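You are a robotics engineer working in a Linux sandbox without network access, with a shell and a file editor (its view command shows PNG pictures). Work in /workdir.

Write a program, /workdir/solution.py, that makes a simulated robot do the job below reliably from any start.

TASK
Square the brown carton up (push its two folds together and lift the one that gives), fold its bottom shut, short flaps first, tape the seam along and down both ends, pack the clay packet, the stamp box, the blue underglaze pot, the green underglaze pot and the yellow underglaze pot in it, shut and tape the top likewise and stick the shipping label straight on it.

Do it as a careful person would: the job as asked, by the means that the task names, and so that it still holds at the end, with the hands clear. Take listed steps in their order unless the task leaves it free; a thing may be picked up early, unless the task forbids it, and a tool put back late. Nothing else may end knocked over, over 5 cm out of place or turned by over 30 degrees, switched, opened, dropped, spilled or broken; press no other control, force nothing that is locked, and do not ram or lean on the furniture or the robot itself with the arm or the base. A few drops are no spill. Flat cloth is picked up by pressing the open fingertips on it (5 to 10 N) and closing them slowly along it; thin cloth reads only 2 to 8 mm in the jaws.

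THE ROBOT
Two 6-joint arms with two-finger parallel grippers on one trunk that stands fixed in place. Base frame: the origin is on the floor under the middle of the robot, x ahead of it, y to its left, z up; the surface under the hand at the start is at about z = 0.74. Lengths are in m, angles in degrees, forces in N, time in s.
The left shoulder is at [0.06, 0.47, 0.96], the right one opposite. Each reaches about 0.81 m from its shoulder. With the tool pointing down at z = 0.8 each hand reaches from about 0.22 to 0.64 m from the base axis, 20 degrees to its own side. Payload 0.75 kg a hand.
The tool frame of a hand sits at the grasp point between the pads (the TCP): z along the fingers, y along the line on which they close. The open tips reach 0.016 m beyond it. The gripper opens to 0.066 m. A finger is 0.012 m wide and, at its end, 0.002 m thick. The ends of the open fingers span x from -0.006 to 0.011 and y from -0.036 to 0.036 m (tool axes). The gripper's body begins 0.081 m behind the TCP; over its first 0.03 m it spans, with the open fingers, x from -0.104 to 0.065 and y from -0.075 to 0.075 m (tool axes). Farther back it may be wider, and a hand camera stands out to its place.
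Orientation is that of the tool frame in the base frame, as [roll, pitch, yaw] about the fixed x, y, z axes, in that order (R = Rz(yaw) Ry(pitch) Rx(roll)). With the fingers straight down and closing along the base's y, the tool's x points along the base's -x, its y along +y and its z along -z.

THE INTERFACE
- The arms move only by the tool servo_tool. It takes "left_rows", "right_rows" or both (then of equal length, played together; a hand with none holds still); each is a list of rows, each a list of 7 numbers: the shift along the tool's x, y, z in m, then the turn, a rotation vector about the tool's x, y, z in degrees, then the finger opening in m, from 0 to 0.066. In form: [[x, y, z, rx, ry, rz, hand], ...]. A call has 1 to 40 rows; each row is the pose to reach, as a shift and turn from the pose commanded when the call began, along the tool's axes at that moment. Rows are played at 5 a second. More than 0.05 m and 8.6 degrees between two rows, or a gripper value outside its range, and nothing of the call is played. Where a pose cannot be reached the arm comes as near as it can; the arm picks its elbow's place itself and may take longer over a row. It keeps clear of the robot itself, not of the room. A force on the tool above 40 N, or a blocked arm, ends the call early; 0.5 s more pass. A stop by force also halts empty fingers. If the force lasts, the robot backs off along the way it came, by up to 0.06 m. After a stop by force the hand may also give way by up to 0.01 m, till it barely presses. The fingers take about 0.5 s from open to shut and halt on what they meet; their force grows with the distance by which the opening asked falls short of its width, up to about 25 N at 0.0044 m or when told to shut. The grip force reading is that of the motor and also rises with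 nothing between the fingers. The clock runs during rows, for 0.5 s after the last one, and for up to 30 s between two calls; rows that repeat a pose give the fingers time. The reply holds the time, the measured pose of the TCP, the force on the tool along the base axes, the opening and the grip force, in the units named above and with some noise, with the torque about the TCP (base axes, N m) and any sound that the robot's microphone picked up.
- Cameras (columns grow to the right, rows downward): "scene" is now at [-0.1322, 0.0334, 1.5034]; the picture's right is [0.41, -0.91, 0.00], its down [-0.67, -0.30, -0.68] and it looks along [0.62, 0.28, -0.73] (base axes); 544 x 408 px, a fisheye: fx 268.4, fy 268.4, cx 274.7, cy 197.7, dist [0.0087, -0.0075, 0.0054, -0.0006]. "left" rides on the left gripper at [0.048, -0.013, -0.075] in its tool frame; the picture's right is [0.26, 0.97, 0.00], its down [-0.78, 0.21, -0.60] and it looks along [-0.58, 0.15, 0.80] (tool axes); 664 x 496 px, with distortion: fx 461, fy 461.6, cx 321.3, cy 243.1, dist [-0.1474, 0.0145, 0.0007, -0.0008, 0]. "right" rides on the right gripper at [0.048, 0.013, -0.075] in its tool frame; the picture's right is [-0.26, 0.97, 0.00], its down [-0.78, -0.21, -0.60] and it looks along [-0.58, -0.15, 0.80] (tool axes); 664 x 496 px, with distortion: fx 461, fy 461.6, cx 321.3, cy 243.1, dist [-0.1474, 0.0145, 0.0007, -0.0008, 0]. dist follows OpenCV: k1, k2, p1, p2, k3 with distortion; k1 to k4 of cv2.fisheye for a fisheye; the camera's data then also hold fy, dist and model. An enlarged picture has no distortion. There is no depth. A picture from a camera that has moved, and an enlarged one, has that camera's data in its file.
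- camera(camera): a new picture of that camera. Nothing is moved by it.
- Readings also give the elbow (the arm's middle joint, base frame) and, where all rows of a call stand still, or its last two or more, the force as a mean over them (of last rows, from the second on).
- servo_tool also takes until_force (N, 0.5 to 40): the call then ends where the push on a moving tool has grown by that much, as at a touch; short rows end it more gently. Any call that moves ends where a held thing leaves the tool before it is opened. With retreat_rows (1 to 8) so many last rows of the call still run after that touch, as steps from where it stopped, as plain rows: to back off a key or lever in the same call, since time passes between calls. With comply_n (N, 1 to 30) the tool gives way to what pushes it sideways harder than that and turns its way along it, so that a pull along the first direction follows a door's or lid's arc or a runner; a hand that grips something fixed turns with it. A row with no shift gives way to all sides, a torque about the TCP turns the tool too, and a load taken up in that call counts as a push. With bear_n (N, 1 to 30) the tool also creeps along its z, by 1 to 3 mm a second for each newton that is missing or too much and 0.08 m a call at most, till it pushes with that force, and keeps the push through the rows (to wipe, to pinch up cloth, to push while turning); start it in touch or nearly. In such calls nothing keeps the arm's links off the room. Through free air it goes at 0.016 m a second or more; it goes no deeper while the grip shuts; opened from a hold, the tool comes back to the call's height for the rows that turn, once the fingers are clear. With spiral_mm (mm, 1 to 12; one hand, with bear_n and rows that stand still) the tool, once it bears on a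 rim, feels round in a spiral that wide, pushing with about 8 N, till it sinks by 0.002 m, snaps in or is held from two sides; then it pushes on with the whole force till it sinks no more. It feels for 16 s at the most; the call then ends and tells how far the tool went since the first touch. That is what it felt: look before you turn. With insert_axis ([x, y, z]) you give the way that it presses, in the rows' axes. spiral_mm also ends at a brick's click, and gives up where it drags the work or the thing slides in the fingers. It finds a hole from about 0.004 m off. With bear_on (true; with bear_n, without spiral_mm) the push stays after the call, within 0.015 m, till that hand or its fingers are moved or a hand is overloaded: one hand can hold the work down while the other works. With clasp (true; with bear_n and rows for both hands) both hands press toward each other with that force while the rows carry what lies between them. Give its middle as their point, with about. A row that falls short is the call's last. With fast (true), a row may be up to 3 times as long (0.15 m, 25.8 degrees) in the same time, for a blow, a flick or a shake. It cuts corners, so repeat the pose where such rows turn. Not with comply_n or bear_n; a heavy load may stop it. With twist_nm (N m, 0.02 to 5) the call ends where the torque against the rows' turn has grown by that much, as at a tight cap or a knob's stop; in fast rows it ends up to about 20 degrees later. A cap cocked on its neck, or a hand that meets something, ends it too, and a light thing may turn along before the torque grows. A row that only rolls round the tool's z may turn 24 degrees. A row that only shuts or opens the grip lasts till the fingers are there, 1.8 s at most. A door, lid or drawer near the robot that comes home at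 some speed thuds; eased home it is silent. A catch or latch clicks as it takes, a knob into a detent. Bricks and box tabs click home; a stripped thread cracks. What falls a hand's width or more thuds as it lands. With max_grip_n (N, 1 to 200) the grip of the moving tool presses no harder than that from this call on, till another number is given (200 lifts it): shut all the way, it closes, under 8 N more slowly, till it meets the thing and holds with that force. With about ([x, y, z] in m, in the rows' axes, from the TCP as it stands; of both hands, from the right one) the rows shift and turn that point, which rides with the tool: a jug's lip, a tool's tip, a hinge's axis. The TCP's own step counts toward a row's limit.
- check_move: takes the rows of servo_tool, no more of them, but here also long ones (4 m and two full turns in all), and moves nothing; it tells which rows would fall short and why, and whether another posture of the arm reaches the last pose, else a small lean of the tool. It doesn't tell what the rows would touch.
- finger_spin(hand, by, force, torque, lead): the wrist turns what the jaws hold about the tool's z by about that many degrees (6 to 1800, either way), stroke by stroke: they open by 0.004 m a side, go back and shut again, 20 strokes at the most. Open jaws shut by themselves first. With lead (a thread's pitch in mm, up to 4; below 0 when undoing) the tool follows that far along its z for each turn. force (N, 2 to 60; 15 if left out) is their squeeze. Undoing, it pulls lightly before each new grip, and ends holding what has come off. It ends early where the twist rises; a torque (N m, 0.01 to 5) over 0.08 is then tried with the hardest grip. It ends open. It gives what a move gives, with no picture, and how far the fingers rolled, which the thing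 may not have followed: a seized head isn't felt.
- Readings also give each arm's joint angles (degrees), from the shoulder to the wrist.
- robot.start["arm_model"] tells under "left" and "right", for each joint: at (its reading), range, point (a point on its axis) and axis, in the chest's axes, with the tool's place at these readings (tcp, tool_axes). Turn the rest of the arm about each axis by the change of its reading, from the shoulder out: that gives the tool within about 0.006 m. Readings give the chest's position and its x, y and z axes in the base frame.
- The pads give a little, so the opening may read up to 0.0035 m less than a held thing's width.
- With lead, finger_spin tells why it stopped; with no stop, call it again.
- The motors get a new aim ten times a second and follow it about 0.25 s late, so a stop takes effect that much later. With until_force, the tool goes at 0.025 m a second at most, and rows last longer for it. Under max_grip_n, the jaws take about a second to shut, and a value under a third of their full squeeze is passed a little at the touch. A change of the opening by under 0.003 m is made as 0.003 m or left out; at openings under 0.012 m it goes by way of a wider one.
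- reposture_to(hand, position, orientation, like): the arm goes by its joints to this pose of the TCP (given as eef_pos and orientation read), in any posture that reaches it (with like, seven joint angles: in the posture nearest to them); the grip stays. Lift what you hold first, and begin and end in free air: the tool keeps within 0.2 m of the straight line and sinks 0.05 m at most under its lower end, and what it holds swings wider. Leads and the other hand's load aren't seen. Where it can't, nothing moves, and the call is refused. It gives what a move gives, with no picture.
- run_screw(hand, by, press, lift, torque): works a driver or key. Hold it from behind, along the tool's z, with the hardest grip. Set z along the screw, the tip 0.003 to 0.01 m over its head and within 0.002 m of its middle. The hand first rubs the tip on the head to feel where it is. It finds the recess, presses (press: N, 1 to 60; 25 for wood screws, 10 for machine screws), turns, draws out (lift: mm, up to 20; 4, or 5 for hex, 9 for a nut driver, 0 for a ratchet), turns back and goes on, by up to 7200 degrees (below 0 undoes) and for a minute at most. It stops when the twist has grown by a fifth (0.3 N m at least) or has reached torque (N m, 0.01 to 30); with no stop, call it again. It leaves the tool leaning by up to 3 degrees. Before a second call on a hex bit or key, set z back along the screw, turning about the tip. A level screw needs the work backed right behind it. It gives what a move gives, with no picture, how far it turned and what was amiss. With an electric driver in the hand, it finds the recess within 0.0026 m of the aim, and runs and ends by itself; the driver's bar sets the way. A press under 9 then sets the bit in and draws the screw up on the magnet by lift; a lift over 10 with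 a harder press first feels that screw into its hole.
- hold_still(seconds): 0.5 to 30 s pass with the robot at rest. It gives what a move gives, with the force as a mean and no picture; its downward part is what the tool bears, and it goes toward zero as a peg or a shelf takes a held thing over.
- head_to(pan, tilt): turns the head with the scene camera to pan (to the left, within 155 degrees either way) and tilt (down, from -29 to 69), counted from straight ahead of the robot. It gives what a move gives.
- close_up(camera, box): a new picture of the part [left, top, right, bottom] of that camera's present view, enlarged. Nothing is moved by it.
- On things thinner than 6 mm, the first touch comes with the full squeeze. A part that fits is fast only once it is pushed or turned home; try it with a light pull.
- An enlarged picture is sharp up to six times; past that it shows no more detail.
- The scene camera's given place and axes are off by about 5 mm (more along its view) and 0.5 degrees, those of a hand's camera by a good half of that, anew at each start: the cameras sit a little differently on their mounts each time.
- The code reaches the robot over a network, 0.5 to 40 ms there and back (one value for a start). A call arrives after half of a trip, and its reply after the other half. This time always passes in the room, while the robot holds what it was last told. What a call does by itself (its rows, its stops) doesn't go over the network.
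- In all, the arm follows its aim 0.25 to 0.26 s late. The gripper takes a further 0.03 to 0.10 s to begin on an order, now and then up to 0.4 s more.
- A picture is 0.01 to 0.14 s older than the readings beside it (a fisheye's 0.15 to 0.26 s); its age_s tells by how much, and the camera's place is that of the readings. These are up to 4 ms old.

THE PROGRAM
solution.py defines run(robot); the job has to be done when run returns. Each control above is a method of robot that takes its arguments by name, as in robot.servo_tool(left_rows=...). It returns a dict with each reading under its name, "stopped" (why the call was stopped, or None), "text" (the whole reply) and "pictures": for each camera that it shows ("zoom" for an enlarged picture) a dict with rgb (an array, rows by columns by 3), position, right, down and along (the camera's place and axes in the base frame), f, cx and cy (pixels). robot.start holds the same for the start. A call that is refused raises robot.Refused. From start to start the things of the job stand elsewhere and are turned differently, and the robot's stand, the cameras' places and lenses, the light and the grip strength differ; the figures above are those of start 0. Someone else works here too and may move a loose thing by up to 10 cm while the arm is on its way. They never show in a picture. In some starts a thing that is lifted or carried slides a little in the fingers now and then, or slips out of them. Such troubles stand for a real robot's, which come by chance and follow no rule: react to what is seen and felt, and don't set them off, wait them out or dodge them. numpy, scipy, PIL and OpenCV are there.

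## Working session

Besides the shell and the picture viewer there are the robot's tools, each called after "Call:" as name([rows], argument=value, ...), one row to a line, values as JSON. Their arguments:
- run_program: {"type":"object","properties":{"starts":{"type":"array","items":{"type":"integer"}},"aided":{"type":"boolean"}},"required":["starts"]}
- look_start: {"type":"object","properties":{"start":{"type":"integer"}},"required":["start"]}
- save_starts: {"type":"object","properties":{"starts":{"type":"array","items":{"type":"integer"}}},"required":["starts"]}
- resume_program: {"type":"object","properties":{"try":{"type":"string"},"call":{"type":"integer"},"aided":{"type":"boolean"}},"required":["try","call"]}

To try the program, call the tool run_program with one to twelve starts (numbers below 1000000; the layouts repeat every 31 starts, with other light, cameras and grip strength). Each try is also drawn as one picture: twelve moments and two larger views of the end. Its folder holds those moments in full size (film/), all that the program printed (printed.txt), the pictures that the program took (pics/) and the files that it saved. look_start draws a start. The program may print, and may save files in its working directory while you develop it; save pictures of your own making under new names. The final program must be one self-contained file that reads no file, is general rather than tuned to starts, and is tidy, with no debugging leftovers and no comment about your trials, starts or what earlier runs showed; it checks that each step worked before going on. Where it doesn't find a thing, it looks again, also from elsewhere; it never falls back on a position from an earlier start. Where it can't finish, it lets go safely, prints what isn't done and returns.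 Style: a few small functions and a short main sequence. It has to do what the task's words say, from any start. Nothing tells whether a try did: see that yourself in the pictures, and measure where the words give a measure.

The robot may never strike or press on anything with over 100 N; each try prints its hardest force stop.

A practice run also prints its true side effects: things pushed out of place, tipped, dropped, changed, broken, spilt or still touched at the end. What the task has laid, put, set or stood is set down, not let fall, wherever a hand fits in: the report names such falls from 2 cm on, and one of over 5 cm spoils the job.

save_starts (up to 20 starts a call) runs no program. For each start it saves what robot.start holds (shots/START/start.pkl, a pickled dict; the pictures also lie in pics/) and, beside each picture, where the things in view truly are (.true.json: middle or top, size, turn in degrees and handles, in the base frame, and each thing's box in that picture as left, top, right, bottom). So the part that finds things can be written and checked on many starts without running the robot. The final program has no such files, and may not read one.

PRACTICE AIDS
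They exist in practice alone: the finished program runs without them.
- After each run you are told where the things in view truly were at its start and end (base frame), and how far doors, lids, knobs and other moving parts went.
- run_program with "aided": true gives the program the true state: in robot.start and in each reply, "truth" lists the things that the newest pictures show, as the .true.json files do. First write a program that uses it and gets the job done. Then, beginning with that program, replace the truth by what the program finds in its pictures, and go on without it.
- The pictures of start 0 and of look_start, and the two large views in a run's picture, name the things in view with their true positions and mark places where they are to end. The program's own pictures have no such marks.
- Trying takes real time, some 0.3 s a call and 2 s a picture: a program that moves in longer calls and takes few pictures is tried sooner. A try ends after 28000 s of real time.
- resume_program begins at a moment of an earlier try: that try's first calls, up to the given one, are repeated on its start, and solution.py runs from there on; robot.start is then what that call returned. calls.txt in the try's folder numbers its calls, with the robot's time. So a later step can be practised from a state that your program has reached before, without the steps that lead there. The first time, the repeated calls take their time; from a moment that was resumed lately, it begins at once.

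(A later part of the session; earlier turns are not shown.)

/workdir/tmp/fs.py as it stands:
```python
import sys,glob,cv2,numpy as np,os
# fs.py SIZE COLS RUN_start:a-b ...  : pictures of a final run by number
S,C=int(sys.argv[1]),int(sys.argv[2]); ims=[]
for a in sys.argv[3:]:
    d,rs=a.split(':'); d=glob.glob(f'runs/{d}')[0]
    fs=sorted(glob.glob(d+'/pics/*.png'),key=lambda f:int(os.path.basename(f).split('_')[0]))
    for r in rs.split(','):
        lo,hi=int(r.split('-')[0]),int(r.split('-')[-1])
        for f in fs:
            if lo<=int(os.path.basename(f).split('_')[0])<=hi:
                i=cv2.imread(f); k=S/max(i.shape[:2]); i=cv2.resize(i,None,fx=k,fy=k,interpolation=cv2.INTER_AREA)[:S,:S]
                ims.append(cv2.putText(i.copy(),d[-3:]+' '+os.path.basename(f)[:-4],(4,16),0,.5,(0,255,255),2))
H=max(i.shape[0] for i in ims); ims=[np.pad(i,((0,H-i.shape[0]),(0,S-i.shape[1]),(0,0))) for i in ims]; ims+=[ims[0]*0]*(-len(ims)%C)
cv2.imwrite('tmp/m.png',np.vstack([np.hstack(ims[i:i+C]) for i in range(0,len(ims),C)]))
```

View /workdir/tmp/m_a.png

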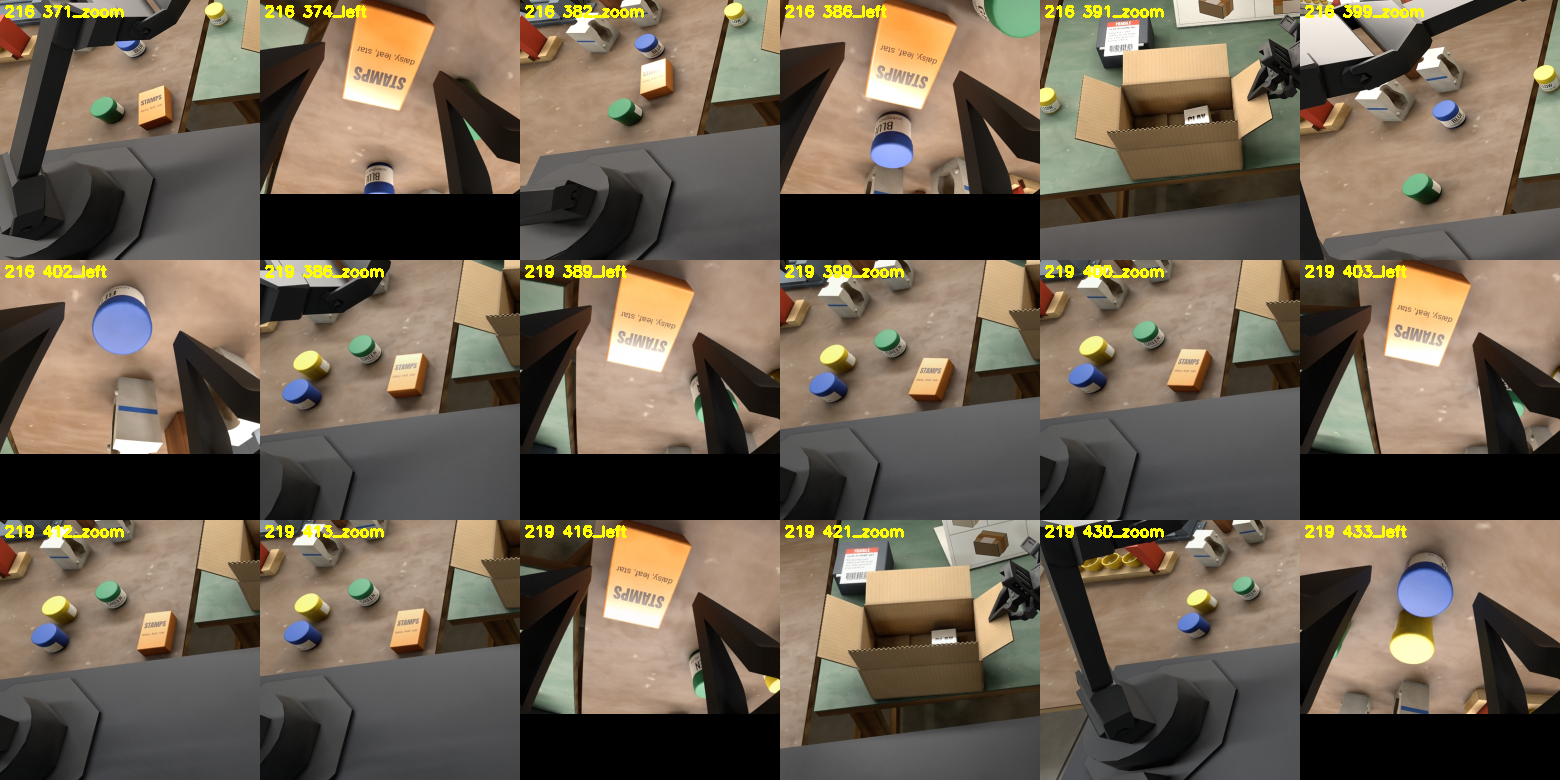

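View /workdir/tmp/m_b.png

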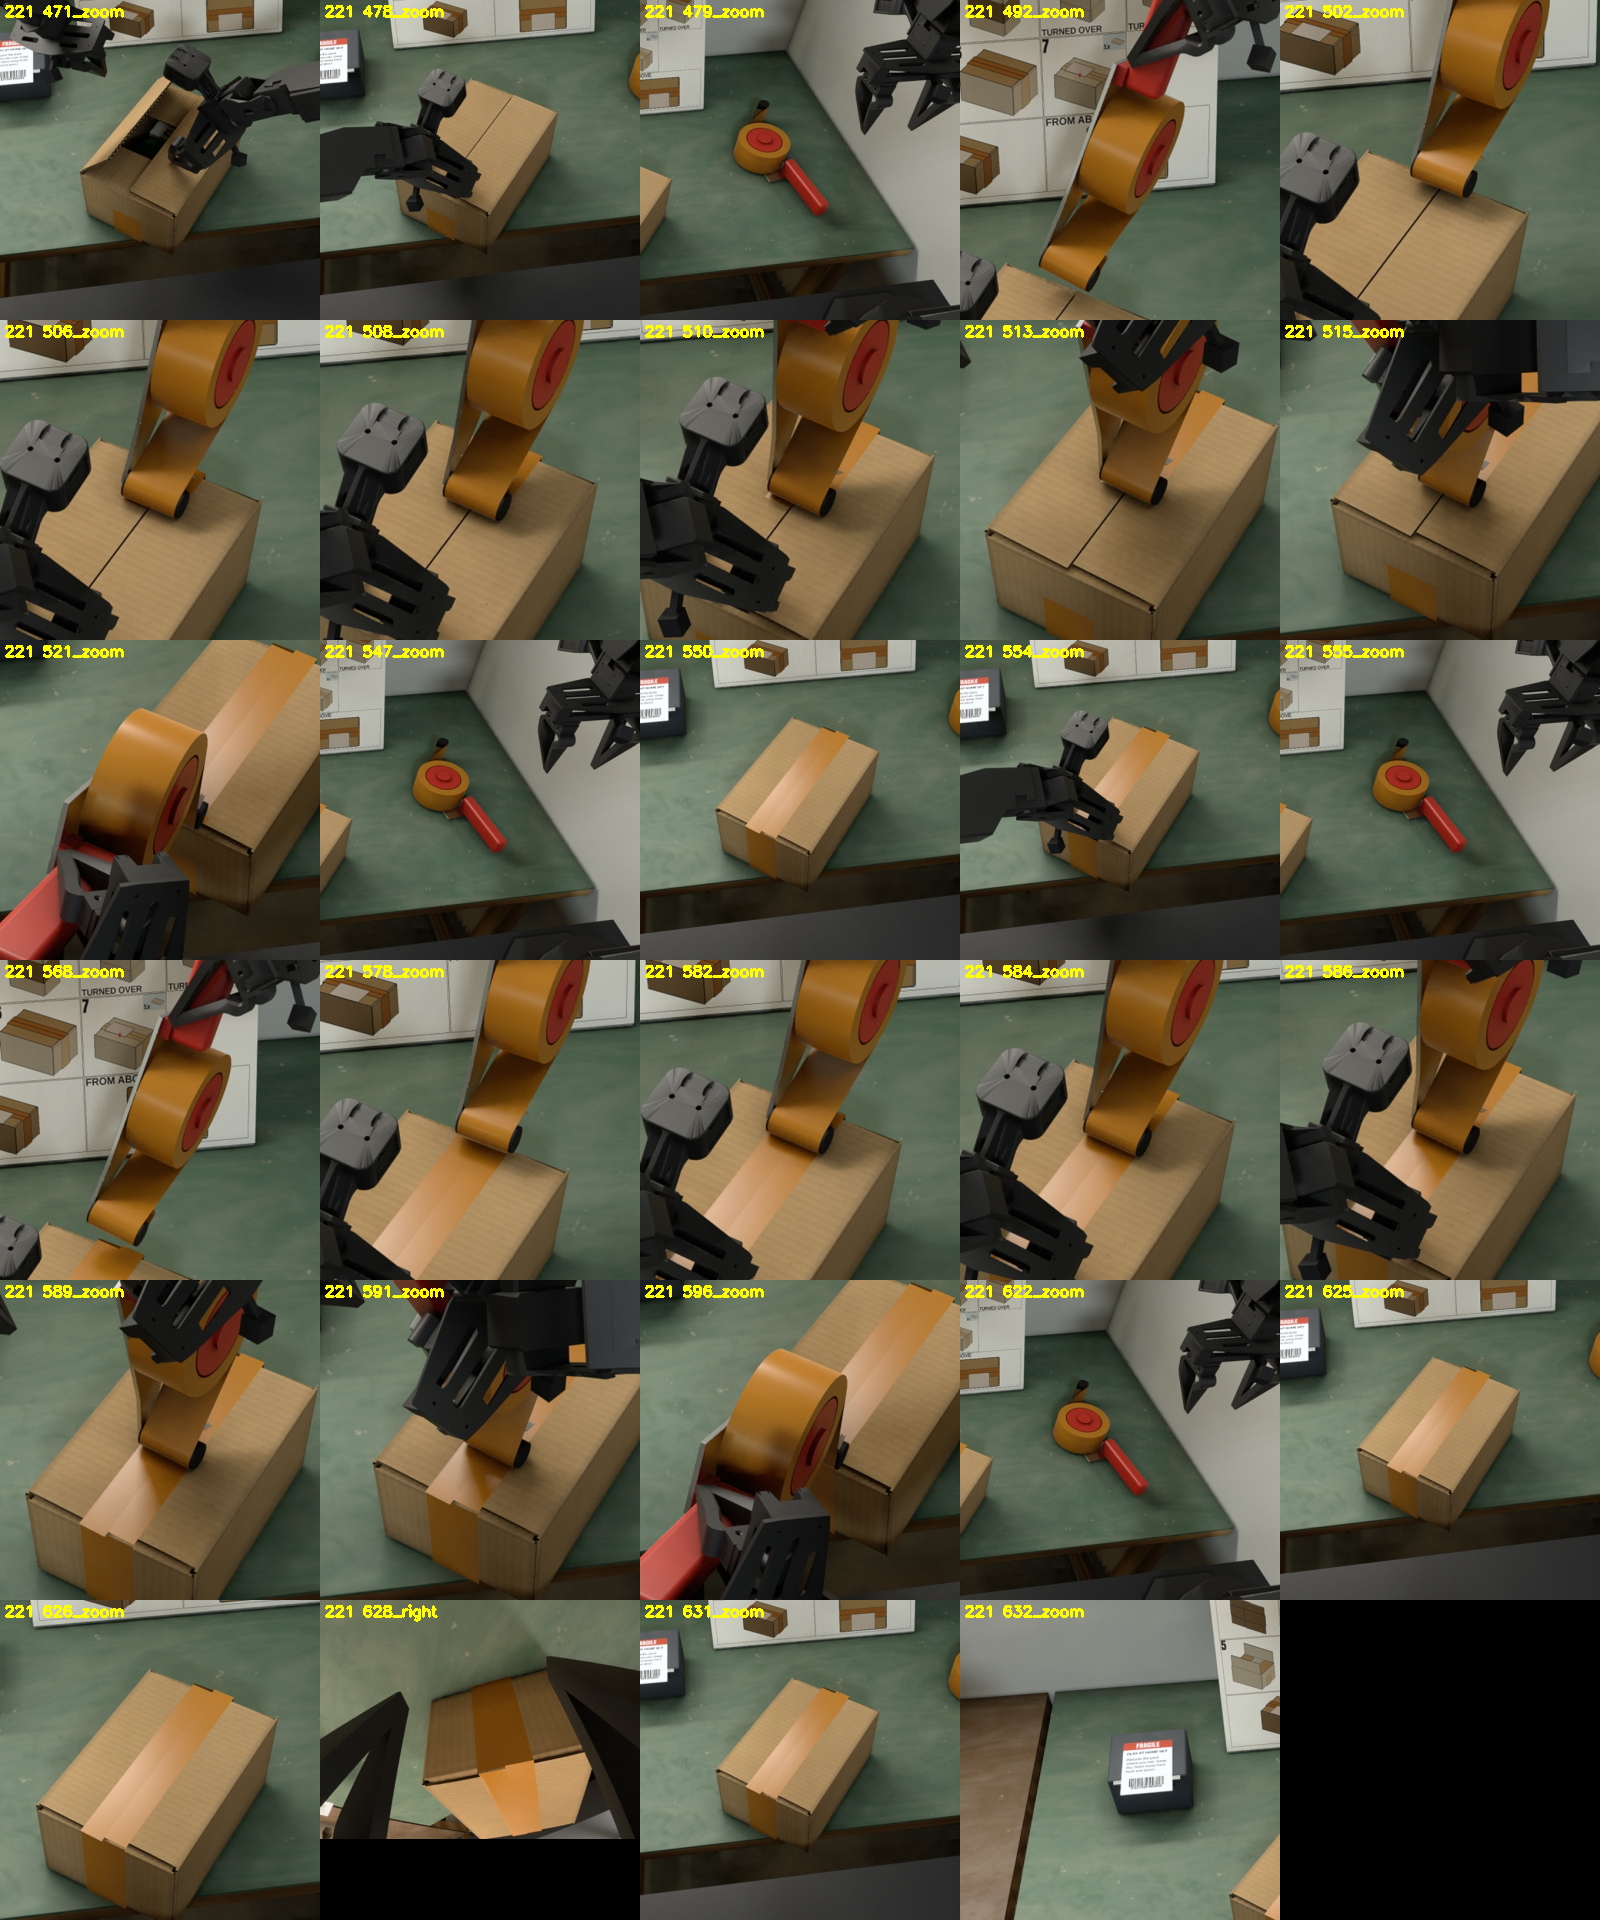

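```bash
cd /workdir && awk '$1>=350 && $1<=395' runs/178_start219/calls.txt | tr '\n' ';'; echo; echo; grep -n "^def " solution.py | tr '\n' ' ' | cut -c1-5000
```

```text
350 751.3 s servo_tool;351 751.3 s close_up;352 751.8 s close_up;353 754.1 s servo_tool;354 755.6 s servo_tool;355 755.6 s camera;356 756.4 s servo_tool;357 758.6 s servo_tool;358 760.4 s servo_tool;359 763.2 s servo_tool;360 764.4 s servo_tool;361 765.1 s servo_tool;362 766.0 s servo_tool;363 767.5 s servo_tool;364 767.5 s close_up;365 768.1 s close_up;366 770.7 s servo_tool;367 772.3 s servo_tool;368 772.3 s camera;369 773.2 s servo_tool;370 775.4 s servo_tool;371 777.1 s servo_tool;372 779.4 s servo_tool;373 779.4 s close_up;374 783.2 s servo_tool;375 784.7 s servo_tool;376 786.4 s servo_tool;377 791.1 s servo_tool;378 792.9 s servo_tool;379 794.0 s servo_tool;380 796.1 s servo_tool;381 796.1 s close_up;382 800.0 s servo_tool;383 801.5 s servo_tool;384 801.5 s camera;385 802.4 s servo_tool;386 804.6 s servo_tool;387 806.3 s servo_tool;388 808.7 s servo_tool;389 808.7 s close_up;390 814.0 s servo_tool;391 815.5 s servo_tool;392 817.2 s servo_tool;393 821.0 s servo_tool;394 822.5 s servo_tool;395 823.6 s servo_tool;

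43:def vec(*values): 47:def norm(v): 51:def unit(v): 55:def cos(degrees): 59:def sin(degrees): 63:def wrap(degrees, period=360): 67:def heading(degrees): 71:def azimuth(v): 75:def level(p, z=0.0): 79:def turned(rotvec): 83:def rot(axis, degrees): 87:def rotvec(R): 91:def frame(z, y=None, x=None): 98:def sloped(direction, degrees): 227:def between(a, b, t): 231:def at_tip(point, R, grip=None, push=None, across=0.0): 399:def lens(picture): 406:def repositioned(picture, position, turn): 410:def project(picture, points): 420:def rays(picture, pixels): 427:def on_level(picture, pixels, z): 440:def line(a, b, count, face=Z, other=None): 446:def joined(*shapes): 450:def outline(corners, count): 457:def oblong(length, width, z, centre=ZERO): 461:def disc(radius, centre): 465:def walls(length, width, height, count): 473:def cuboid(length, width, height, count=6): 477:def hue_mask(picture, hues, saturations, values=(0.15, 2)): 483:def smooth(picture): 487:def coloured(picture, colour): 512:def sampled(picture, image, points): 520:def placed(vectors, yaws): 526:def contrast(picture, image, points, tangents, gap): 535:def features(picture, colour, hide_robot=True): 548:def rate(picture, image, shape, poses, gap): 556:def fit(picture, shape, colour, guesses, span, turn): 578:def blobs(picture, colour, z, least, most=1): 592:def calibration(picture): 613:def balanced(picture, gains): 618:def corrected(picture, shift, turn, gains): 634:def box_at(top, degrees, skew=0): 662:def packet(width, length, height, weight, colour): 666:def standing_pot(colour): 670:def lying_pot(colour): 686:def from_above(picture, colour, xs, ys): 692:def find_table(picture): 700:def best_fit(picture, shape, colour, guesses, span, turn, least=0.45): 705:def find_flat(picture, near, left): 712:def find_label(picture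): 718:def paper(picture): 727:def find_held_label(picture, corner, yaw): 735:def find_gun(picture): 744:def is_round(kind): 748:def fit_good(picture, kinds, guesses, span, expected=None): 759:def find_good(picture, kinds, allowed): 766:def carton_faces(foot, t, s, up, height, flaps): 779:def standing(z, numbers): 785:def lying(numbers): 793:def in_view(picture, faces, points): 802:def edge_fit(picture, image, faces, gap): 814:def outline_fit(picture, image, faces): 828:def refined(score, guess, spread): 839:def fit_carton(picture, faces_of, guess, spread): 851:def fit_held(picture, shape, colour, origin, axes, pivot, spread): 869:def find_held_gun(picture, origin, axes, grip): 877:def patch_shift(picture, image, inner, outer): 890:def roller_shift(picture, guess, axes): 897:def hub_shift(picture, guess, axes): 905:def tape_runs_along(picture, box): 914:def tape_runs_down(picture, box, outward): 923:def find_tube(picture, guess, spread): 930:def find_box(picture, guess): 948:def clearance(points, blocks): 1061:def viewpoint(arm, view, target): 1067:def top_of(good): 1071:def pixel_of(picture, good, span): 1076:def likeliest_errors(arm, shots, goods, pixels): 1088:def learn_errors(bot, arm, goods): 1102:def true_up(bot, bench): 1111:def together(steps): 1115:def on_flat(flat, spot): 1119:def slide_flat(bot, flat, goal, spots): 1140:def pressing_spots(bench, goal): 1152:def bring_flat_in(bot, bench): 1202:def lift_fold(bot, folds): 1217:def push_past_square(bot, folds, tube): 1228:def overfold(bot, tube): 1254:def open_carton(bot, bench): 1270:def stand_up(bot, bench): 1301:def along_short_flaps(bot, box, angle, radius, opening, lift=0): 1312:def only(arms, ways): 1316:def pinch_short_flaps(bot, arms, box, angle): 1322:def bend_short_flaps(bot, box, start, end): 1326:def carry(bot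, box, goal, angle, lift=0.5): 1335:def let_go_of_short_flaps(bot, arms, box, angle): 1341:def skew(box): 1346:def near_to(box, goal, slack=1): 1351:def bring_to(bot, bench, goal, long, short=0): 1363:def clasp(bot, centre, direction, roll, force=0, gap=0.0, tilt=6): 1375:def clasp_centre(box): 1379:def take_by_corners(bot, bench, force): 1393:def unclasp(bot, centre, direction, roll): 1398:def slide_to(bot, bench, goal): 1413:def turn_over(bot, bench): 1432:def hook(arm, hinge, way, angle, radius, R, opening, force, gap): 1440:def on_short_flaps(bot, box, angle, radius, slope, opening, force=0, gap=0.004): 1447:def astride_long_flap(arm, box, angle, radius, roll, opening, gap=0.0, force=0): 1455:def outside_long_flap(arm, box, angle, radius, force=0): 1467:def bear(bot, ways, forces): 1479:def spread_long_flaps(bot, box): 1492:def lay_far_flap_out(bot, box): 1517:def fold_short_flaps(bot, box): 1530:def fold_long_flaps(bot, box): 1555:def hold_long_flaps(bot, box): 1567:def spread_bottom(bot, bench): 1573:def flare(bot, bench): 1597:def bring_back(bot, bench): 1608:def shut_short_flaps(bot, bench): 1616:def shut_long_flaps(bot, bench): 1645:def with_gun(point, place, axes, grip=0, push=None, held=GUN_GRIP): 1650:def on_its_nose(grip_point, yaw, tilt, grip=0, push=None): 1656:def tipping_place(arm, gun): 1670:def raised(place): 1675:def gun_aloft(box): 1679:def t
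```

```bash
cd /workdir && python3 tmp/fs.py 228 7 178_start214:108-132 178_start218:108-132 178_start215:80-93 178_start217:110-128 178_start219:112-132 178_start220:110-125 178_start228:105-124; cp tmp/m.png tmp/m_a.png
```

```text
(no output)
```

View /workdir/tmp/m_a.png

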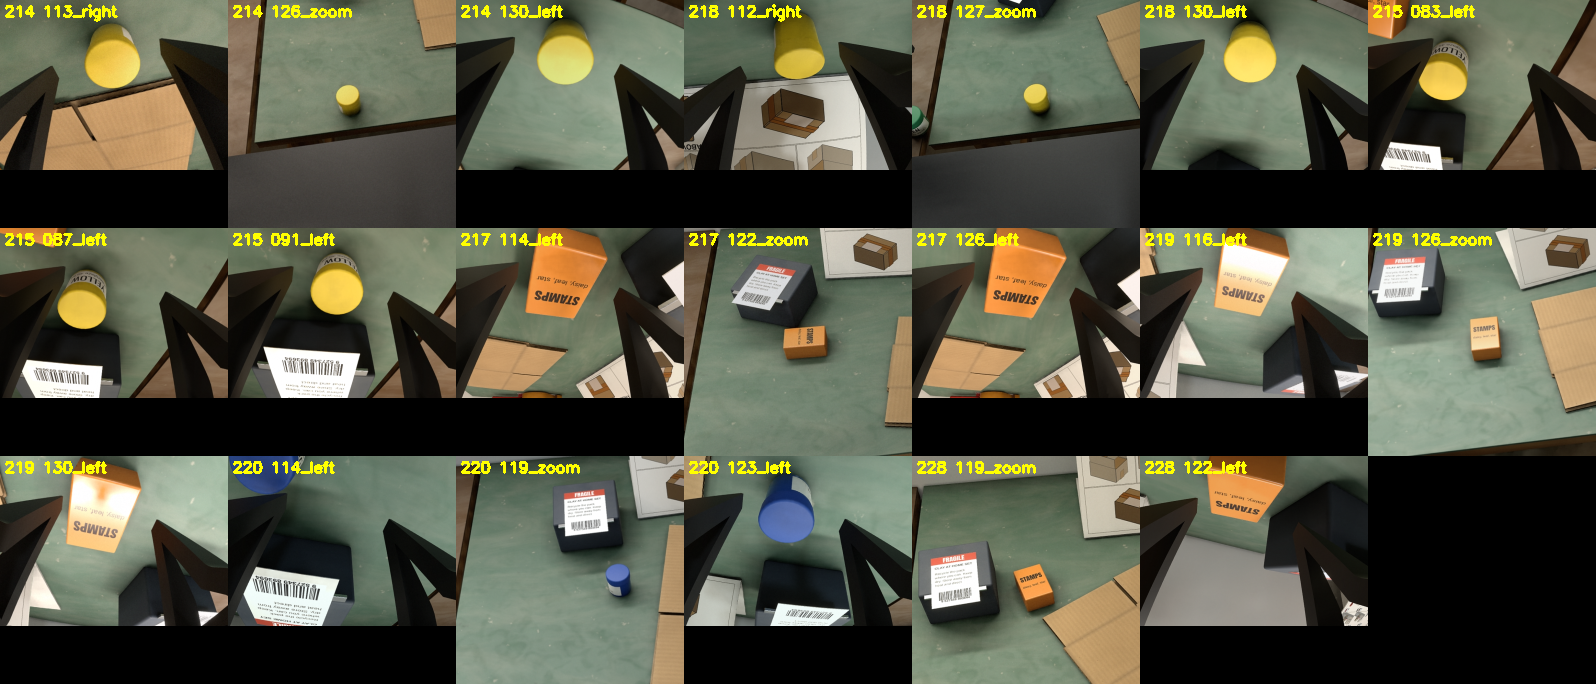

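```bash
cd /workdir && grep -n "^def " solution.py | awk -F: '$1>1675' | tr '\n' ' '; echo; awk '$1>=335 && $1<=350' runs/178_start219/calls.txt | tr '\n' ';'; echo;  awk '$1>=100 && $1<=122' runs/178_start219/calls.txt | tr '\n' ';'; echo; awk '$1>=100 && $1<=120' runs/178_start217/calls.txt | tr '\n' ';'; echo; awk '$1>=335 && $1<=355' runs/178_start216/calls.txt | tr '\n' ';'
```

```text
1679:def takes_handle(bot, way, force): 1689:def try_gun(bot, gun, place): 1701:def turn_gun_over(bot, gun, home): 1717:def drag_gun(bot, gun, shift): 1727:def take_gun(bot, bench): 1747:def stand_gun_on_nose(bot, place): 1760:def put_gun_back(bot, bench, home): 1862:def roll_up_far_end(roller): 1869:def roll_along_seam(roller, left): 1887:def roll_down_near_end(roller): 1896:def roll_tape(roller): 1913:def stroke(bot, bench): 1928:def tape(bot, bench): 1942:def is_taped(bot, box): 1952:def seal(bot, bench): 1984:def grasp_way(grasp, good, grip=None): 1991:def within_reach(arm, way): 1995:def room_for(way, blocks): 1999:def choose_grasp(bench, name, arms): 2021:def travel(bot, arm, way, height): 2028:def holds(arm, kind): 2032:def look_closely(bot, arm, way, name, good, height): 2039:def lift(bot, arm, way, kind, height): 2054:def let_go(bot, arm, opening, height): 2060:def way_out(bench, name, arm): 2073:def drag_ways(bench, name, arm): 2082:def drag_good(bot, bench, name, arms, height): 2100:def pick(bot, bench, name, arms, height): 2121:def set_down(bot, arm, kind, point, height): 2128:def look_for_dropped(bot, bench, name): 2137:def parking_spots(bench): 2144:def handover_spots(bench): 2151:def choose_spot(bench, name, grasp, held): 2166:def shift(bot, bench, name): 2180:def clear_the_table(bot, bench): 2198:def reach_in(bot, path): 2213:def pack(bot, bench, name): 2232:def pack_all(bot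, bench): 2263:def at_label(point, yaw, grip=None): 2268:def take_label(bot, label): 2284:def aim_label(bot, middle, yaw): 2300:def lay_label(bot, box, middle, aim): 2326:def stick_label(bot, bench): 2339:def check_label(bot, box): 2366:def persist(bot, bench, step): 2376:def run(robot): 
335 729.4 s servo_tool;336 731.3 s servo_tool;337 732.4 s servo_tool;338 734.8 s servo_tool;339 734.8 s close_up;340 738.4 s servo_tool;341 740.0 s servo_tool;342 740.0 s camera;343 740.8 s servo_tool;344 742.9 s servo_tool;345 744.7 s servo_tool;346 746.8 s servo_tool;347 747.9 s servo_tool;348 749.0 s servo_tool;349 749.9 s servo_tool;350 751.3 s servo_tool;
100 198.8 s servo_tool;101 202.7 s servo_tool;102 202.8 s close_up;103 207.8 s servo_tool;104 209.0 s servo_tool;105 209.0 s camera;106 209.8 s servo_tool;107 212.1 s servo_tool;108 213.9 s servo_tool;109 215.4 s servo_tool;110 218.6 s servo_tool;111 220.2 s servo_tool;112 221.8 s servo_tool;113 222.9 s servo_tool;114 224.5 s servo_tool;115 225.8 s servo_tool;116 227.4 s servo_tool;117 227.4 s close_up;118 231.1 s servo_tool;119 232.4 s servo_tool;120 233.5 s servo_tool;121 237.6 s servo_tool;122 239.8 s servo_tool;
100 198.5 s close_up;101 203.2 s servo_tool;102 204.3 s servo_tool;103 204.3 s camera;104 205.1 s servo_tool;105 207.3 s servo_tool;106 209.1 s servo_tool;107 210.6 s servo_tool;108 214.1 s servo_tool;109 215.6 s servo_tool;110 217.2 s servo_tool;111 218.3 s servo_tool;112 219.8 s servo_tool;113 221.1 s servo_tool;114 222.7 s servo_tool;115 222.7 s close_up;116 226.4 s servo_tool;117 227.7 s servo_tool;118 228.8 s servo_tool;119 233.0 s servo_tool;120 235.1 s servo_tool;
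335 728.5 s servo_tool;336 729.4 s servo_tool;337 730.5 s servo_tool;338 730.6 s close_up;339 732.7 s servo_tool;340 734.2 s servo_tool;341 734.3 s camera;342 735.1 s servo_tool;343 737.3 s servo_tool;344 739.0 s servo_tool;345 741.4 s servo_tool;346 741.4 s close_up;347 746.0 s servo_tool;348 747.5 s servo_tool;349 749.2 s servo_tool;350 754.0 s servo_tool;351 755.8 s servo_tool;352 756.9 s servo_tool;353 759.0 s servo_tool;354 759.1 s close_up;355 762.9 s servo_tool;
```

```bash
cd /workdir && sed -n 1896,1968p solution.py; sed -n 2021,2136p solution.py; sed -n 2198,2250p solution.py; awk '$1>=462 && $1<=505' runs/178_start221/calls.txt | tr '\n' ';'
```

```text
def roll_tape(roller):
    """One strip from end to end. True if it was heard to come off the roll from the start, and in one piece."""
    bot, (left, right) = roller.bot, roller.bot.arms
    try:
        start = roll_up_far_end(roller)
        if 'rip' not in start:
            raise Astray('the tape has not taken hold')
        whole = 'snap' not in start + roll_along_seam(roller, left) + roll_down_near_end(roller)
    except Astray:
        drawn = right.p - roller.gun_axes() @ X * 0.04
        bot.move({right: [Way(right.p, right.R, 0, ZERO), Way(drawn), right.touch(drawn + Z * 0.08, right.R)]}, 0.06)
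        whole = False
    drawn = left.goal.p - left.goal.R @ Z * 0.025
    bot.fly({left: [Way(push=ZERO), Way(drawn), Way(grip=0.05), Way(drawn + Z * 0.07 + Y * 0.12)]}, 0.1)
    return whole


def stroke(bot, bench):
    """One stroke of the gun over the flaps that the left hand holds shut. True if it went well."""
    box = bench.box._replace(top=bench.box.top + Z * BOARD)
    for _ in range(3):
        try:
            take_gun(bot, bench)
            roller = Roller(bot, box)
            if roller.hangs_well():
                return roll_tape(roller)
        finally:
            if bot.right.weight and bot.right.width > 0.015:
                put_gun_back(bot, bench, bench.gun_home)
    raise Failure('the tape gun does not stay in the hand')


def tape(bot, bench):
    """The gun's home is where it lay or where someone has moved it to, within easy reach; not where it has fallen."""
    last, gun = bench.gun, bench.see_gun()
    home = gun if last and norm(last.p - gun.p) > 0.025 else bench.gun_home
    out = level(home.p - bot.right.shoulder)
    bench.gun_home = home._replace(p=home.p - unit(out) * max(0, norm(out) - 0.56))
    try:
        return stroke(bot, bench)
    except Dropped:
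        bench.gun = None
        let_go(bot, bot.right, OPEN, BOTTOM_UP + 0.15)
        raise Blocked('the tape gun slips out of the hand') from None


def is_taped(bot, box):
    """Whether the long flaps lie shut under tape that runs down both ends. The hand's camera looks at the far one."""
    picture = bot.zoom(box.top, 0.16)
    if min(box.flaps[::2]) < 78 or not tape_runs_along(picture, box) or not tape_runs_down(picture, box, box.t):
        return False
    right, axes = bot.right, frame(sloped(box.t, 80), x=-box.t)
    bot.swing({right: right.touch(box.top - box.t * 0.21 + Z * 0.03, axes, OPEN, ZERO)})
    return tape_runs_down(bot.picture(right), box, -box.t)


def seal(bot, bench):
    """Shut the long flaps and tape them, till a whole strip holds them."""
    for strips in range(1, 5):
        slide_to(bot, bench, bench.station(bench.box.top[2]))
        shut_long_flaps(bot, bench)
        whole, box = tape(bot, bench), bench.see_box(90, 90)
        if (whole or strips > 2) and is_taped(bot, box):
            return
    raise Failure('the tape does not hold')


# ---------------------------------------------------------------- the goods

CARRY_HEIGHT, PARKED, LEAST_ROOM = TABLE + 0.14, 0.345, -0.002

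# The way of each just over the carton's floor (along the seam, across it); it pushes the one before to the end wall.
# The flat goods lie at the ends, so that the short flaps have room to fold in.
def travel(bot, arm, way, height):
    """Up to that height, and on it to over way."""
    if arm.goal.p[2] < height - 0.005:
        bot.fly({arm: arm.touch(level(arm.goal.p, height) + arm.goal.R @ Z * TIP, arm.goal.R)})
    bot.swing({arm: way._replace(p=level(way.p, height))})


def holds(arm, kind):
    return -0.008 < arm.width - kind.width < 0.005


def look_closely(bot, arm, way, name, good, height):
    travel(bot, arm, way, height)
    bot.fly({arm: Way(way.p - way.R @ vec(-0.012, 0, 0.04) + Z * abs(way.R[2, 0]) * 0.03)})
    seen = fit_good(bot.picture(arm), GOODS[name], [good], 0.02, good.kind)
    return seen


def lift(bot, arm, way, kind, height):
    """Close the jaws at way. True if they come up with a thing of that kind."""
    bot.fly({arm: way._replace(p=way.p - way.R @ Z * 0.04)}, 0.1)
    if not bot.gets_through({arm: way}, 0.06, until_force=22) or norm(arm.p - way.p) > 0.012:
        return False
    arm.trim(0.5)
    bot.move({arm: [Way(grip=0)] * 6}, max_grip_n=18)
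    if not holds(arm, kind):
        return False
    arm.hold(kind.weight, ZERO, ZERO)
    drawn = way.p - way.R @ Z * 0.04
    bot.move({arm: [Way(drawn), Way(level(drawn, height))]}, 0.12)
    return holds(arm, kind)


def let_go(bot, arm, opening, height):
    arm.hold(0, ZERO, ZERO)
    bot.move({arm: [Way(grip=opening)] * 3}, max_grip_n=200)
    bot.fly({arm: arm.touch(level(arm.goal.p, height) + arm.goal.R @ Z * TIP, arm.goal.R, None, ZERO)}, 0.12)


def way_out(bench, name, arm):
    """A free way along the table to where a good has room round it and is within easy reach."""
    good, blocks = bench.goods[name], bench.blocks(name)
    foot = good.p + np.array(list(product((-0.5, 0, 0.5), (-0.5, 0, 0.5), [0]))) * good.kind[:3] @ rot(Z, -good.yaw)

    def merit(shift):
        end = good.p + shift
        jam = max(0, 0.01 - clearance([foot + shift / 2, foot + shift], blocks + [bench.carton()]))
        astray = max(0, norm(level(end - arm.shoulder)) - 0.62) + 2 * max(0, bench.near + 0.06 - end[0])
        return min(0.07, clearance(end, blocks)) - 4 * jam - astray - 0.2 * norm(shift)
    return max((heading(angle) * length for angle in range(0, 360, 15) for length in (0.03, 0.05, 0.07)), key=merit)


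def drag_ways(bench, name, arm):
    """Ways for the fingertips on a good's top, from and to. They press behind its middle, or a pot would tip."""
    good, shift = bench.goods[name], way_out(bench, name, arm)
    top = level(good.p - unit(shift) * 0.008, TABLE + good.kind.height)
    slant = frame(sloped(unit(level(top - arm.shoulder)), 75), x=-Z)
    for spin in (0, 30, -30, 60, -60, 90, -90):
        yield arm, *(arm.touch(point, slant @ rot(Z, spin), 0) for point in (top, top + shift))


def drag_good(bot, bench, name, arms, height):
    """Draw a good that cannot be grasped where it is into the open."""
    good, blocks = bench.goods[name], bench.blocks(name)

    def ease(arm, *ways):
        away = norm(level(good.p - arm.shoulder))
        return min(0.012, *(room_for(way, blocks) for way in ways)) - max(0.02 * away, away - 0.73)
    arm, start, end = max((drag for arm in arms for drag in drag_ways(bench, name, arm)), key=lambda drag: ease(*drag))
    travel(bot, arm, start, height)
    bot.fly({arm: Way(start.p + Z * 0.025)}, 0.1)
    pull = unit(end.p - start.p) * 3 - Z * 5
    bot.gets_through({arm: [Way(start.p + Z * 0.004), Way(start.p, push=-Z * 5),
                            end._replace(push=pull), Way(push=ZERO)]}, 0.04)
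    let_go(bot, arm, 0, height)
    bot.rest(arm)
    bench.see_good(name)


def pick(bot, bench, name, arms, height):
    """The grasp, and how far the hand found the good from where the head's camera sees it."""
    for attempt in range(10):
        good, grasp = bench.goods[name], choose_grasp(bench, name, arms)
        if not grasp or attempt == 5:
            drag_good(bot, bench, name, arms, height)
            continue
        arm, way = grasp.arm, grasp_way(grasp, good, OPEN)
        seen = look_closely(bot, arm, way, name, good, height) or (attempt > 1 and good)
        if seen and (seen.kind is not good.kind or norm(seen.p - good.p) > 0.016):
            bench.goods[name] = seen
        elif seen and lift(bot, arm, Way(level(seen.p, way.p[2]), rot(Z, seen.yaw - good.yaw) @ way.R),
                           good.kind, height):
            return grasp, seen.p - good.p
        else:
            let_go(bot, arm, OPEN, height)
            bot.rest(arm)
            bench.see_good(name)
    raise Failure(f'the {name} cannot be picked up')


def set_down(bot, arm, kind, point, height):
    for _ in range(3):
        if bot.gets_through({arm: Way(point - Z * 0.002)}, 0.04, until_force=14) or arm.p[2] < point[2] + 0.013:
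            break
    let_go(bot, arm, kind.width + 0.008, height)


def look_for_dropped(bot, bench, name):
    for arm in bot.arms:
        if arm.weight:
            bench.goods[name] = bench.goods[name]._replace(p=level(arm.p, TABLE))
            let_go(bot, arm, OPEN, max(arm.p[2], TOP_UP + 0.12))
            bot.rest(arm)
    bench.see_good(name)


def reach_in(bot, path):
    """Lower the left hand's load at the first point, if it can, and take it along path; higher, if it catches."""
    left = bot.left
    if not bot.gets_through({left: Way(path[0] + Z * 0.07)}, 0.12):
        return False
    left.trim()
    if not bot.gets_through({left: Way(path[0] + Z * 0.013)}, 0.05) or left.p[2] > path[0][2] + 0.025:
        return False
    for up in (0.02, 0.028):
        bot.gets_through({left: [Way(point + Z * up) for point in path for _ in range(3)]}, 0.05)
        if norm((left.p - path[-1])[:2]) < 0.014:
            break
    return True


def pack(bot, bench, name):
    left, height = bot.left, TOP_UP + 0.12
    bench.see_good(name)
    _, offset = pick(bot, bench, name, [left], height)
    kind = bench.goods[name].kind
    for aside in ((0, 0), (0.012, -0.008), (-0.012, -0.008)):
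        box = bench.see_box(LAID_OUT, -50, free=())
        path = [level(box.top + offset * 0.8 + box.t * t + box.s * s, TABLE + 0.01 + kind.grasp)
                for t, s in PACKING[name]]
        path[0] += box.t * aside[0] + box.s * aside[1]
        travel(bot, left, Way(path[0], frame(-Z, x=-box.s)), height)
        if reach_in(bot, path):
            return set_down(bot, left, kind, path[-1], height)
    if left.p[2] > TOP_UP - 0.02:
        raise Failure(f'the {name} does not go into the carton')
    bot.move({left: Way(left.p)})
    let_go(bot, left, kind.width + 0.008, height)


def pack_all(bot, bench):
    """The left hand packs, while the right one holds the carton by a flap."""
    for name, _ in product(PACKING, range(4)):
        try:
            if name in bench.goods:
                pack(bot, bench, name)
                del bench.goods[name]
        except Dropped:
            if clearance(level(bot.left.p, TABLE), [bench.carton()]) < -0.01:
                let_go(bot, bot.left, bench.goods.pop(name).kind.width, TOP_UP + 0.12)
            else:
                look_for_dropped(bot, bench, name)
        except Blocked:
            bot.back_off(bot.left)
    if bench.goods:
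        raise Failure('the goods keep slipping')
    let_go_of_short_flaps(bot, [bot.right], bench.box, 50)


462 990.2 s close_up;463 992.6 s servo_tool;464 992.6 s close_up;465 995.1 s servo_tool;466 996.2 s servo_tool;467 997.8 s servo_tool;468 1000.2 s servo_tool;469 1000.2 s close_up;470 1001.6 s servo_tool;471 1003.6 s servo_tool;472 1004.5 s servo_tool;473 1005.5 s servo_tool;474 1006.6 s servo_tool;475 1008.4 s servo_tool;476 1009.3 s servo_tool;477 1010.3 s servo_tool;478 1011.0 s servo_tool;479 1011.8 s servo_tool;480 1014.3 s servo_tool;481 1016.1 s servo_tool;482 1017.7 s servo_tool;483 1019.7 s servo_tool;484 1023.4 s servo_tool;485 1026.8 s servo_tool;486 1033.8 s servo_tool;487 1034.9 s servo_tool;488 1040.0 s servo_tool;489 1044.0 s servo_tool;490 1046.2 s servo_tool;491 1047.5 s servo_tool;492 1048.8 s servo_tool;493 1054.7 s servo_tool;494 1054.7 s close_up;495 1056.3 s servo_tool;496 1060.2 s servo_tool;497 1060.2 s close_up;498 1065.1 s servo_tool;499 1066.5 s servo_tool;500 1068.6 s servo_tool;501 1068.7 s close_up;502 1072.1 s close_up;503 1078.8 s servo_tool;504 1080.0 s servo_tool;505 1082.8 s servo_tool;
```

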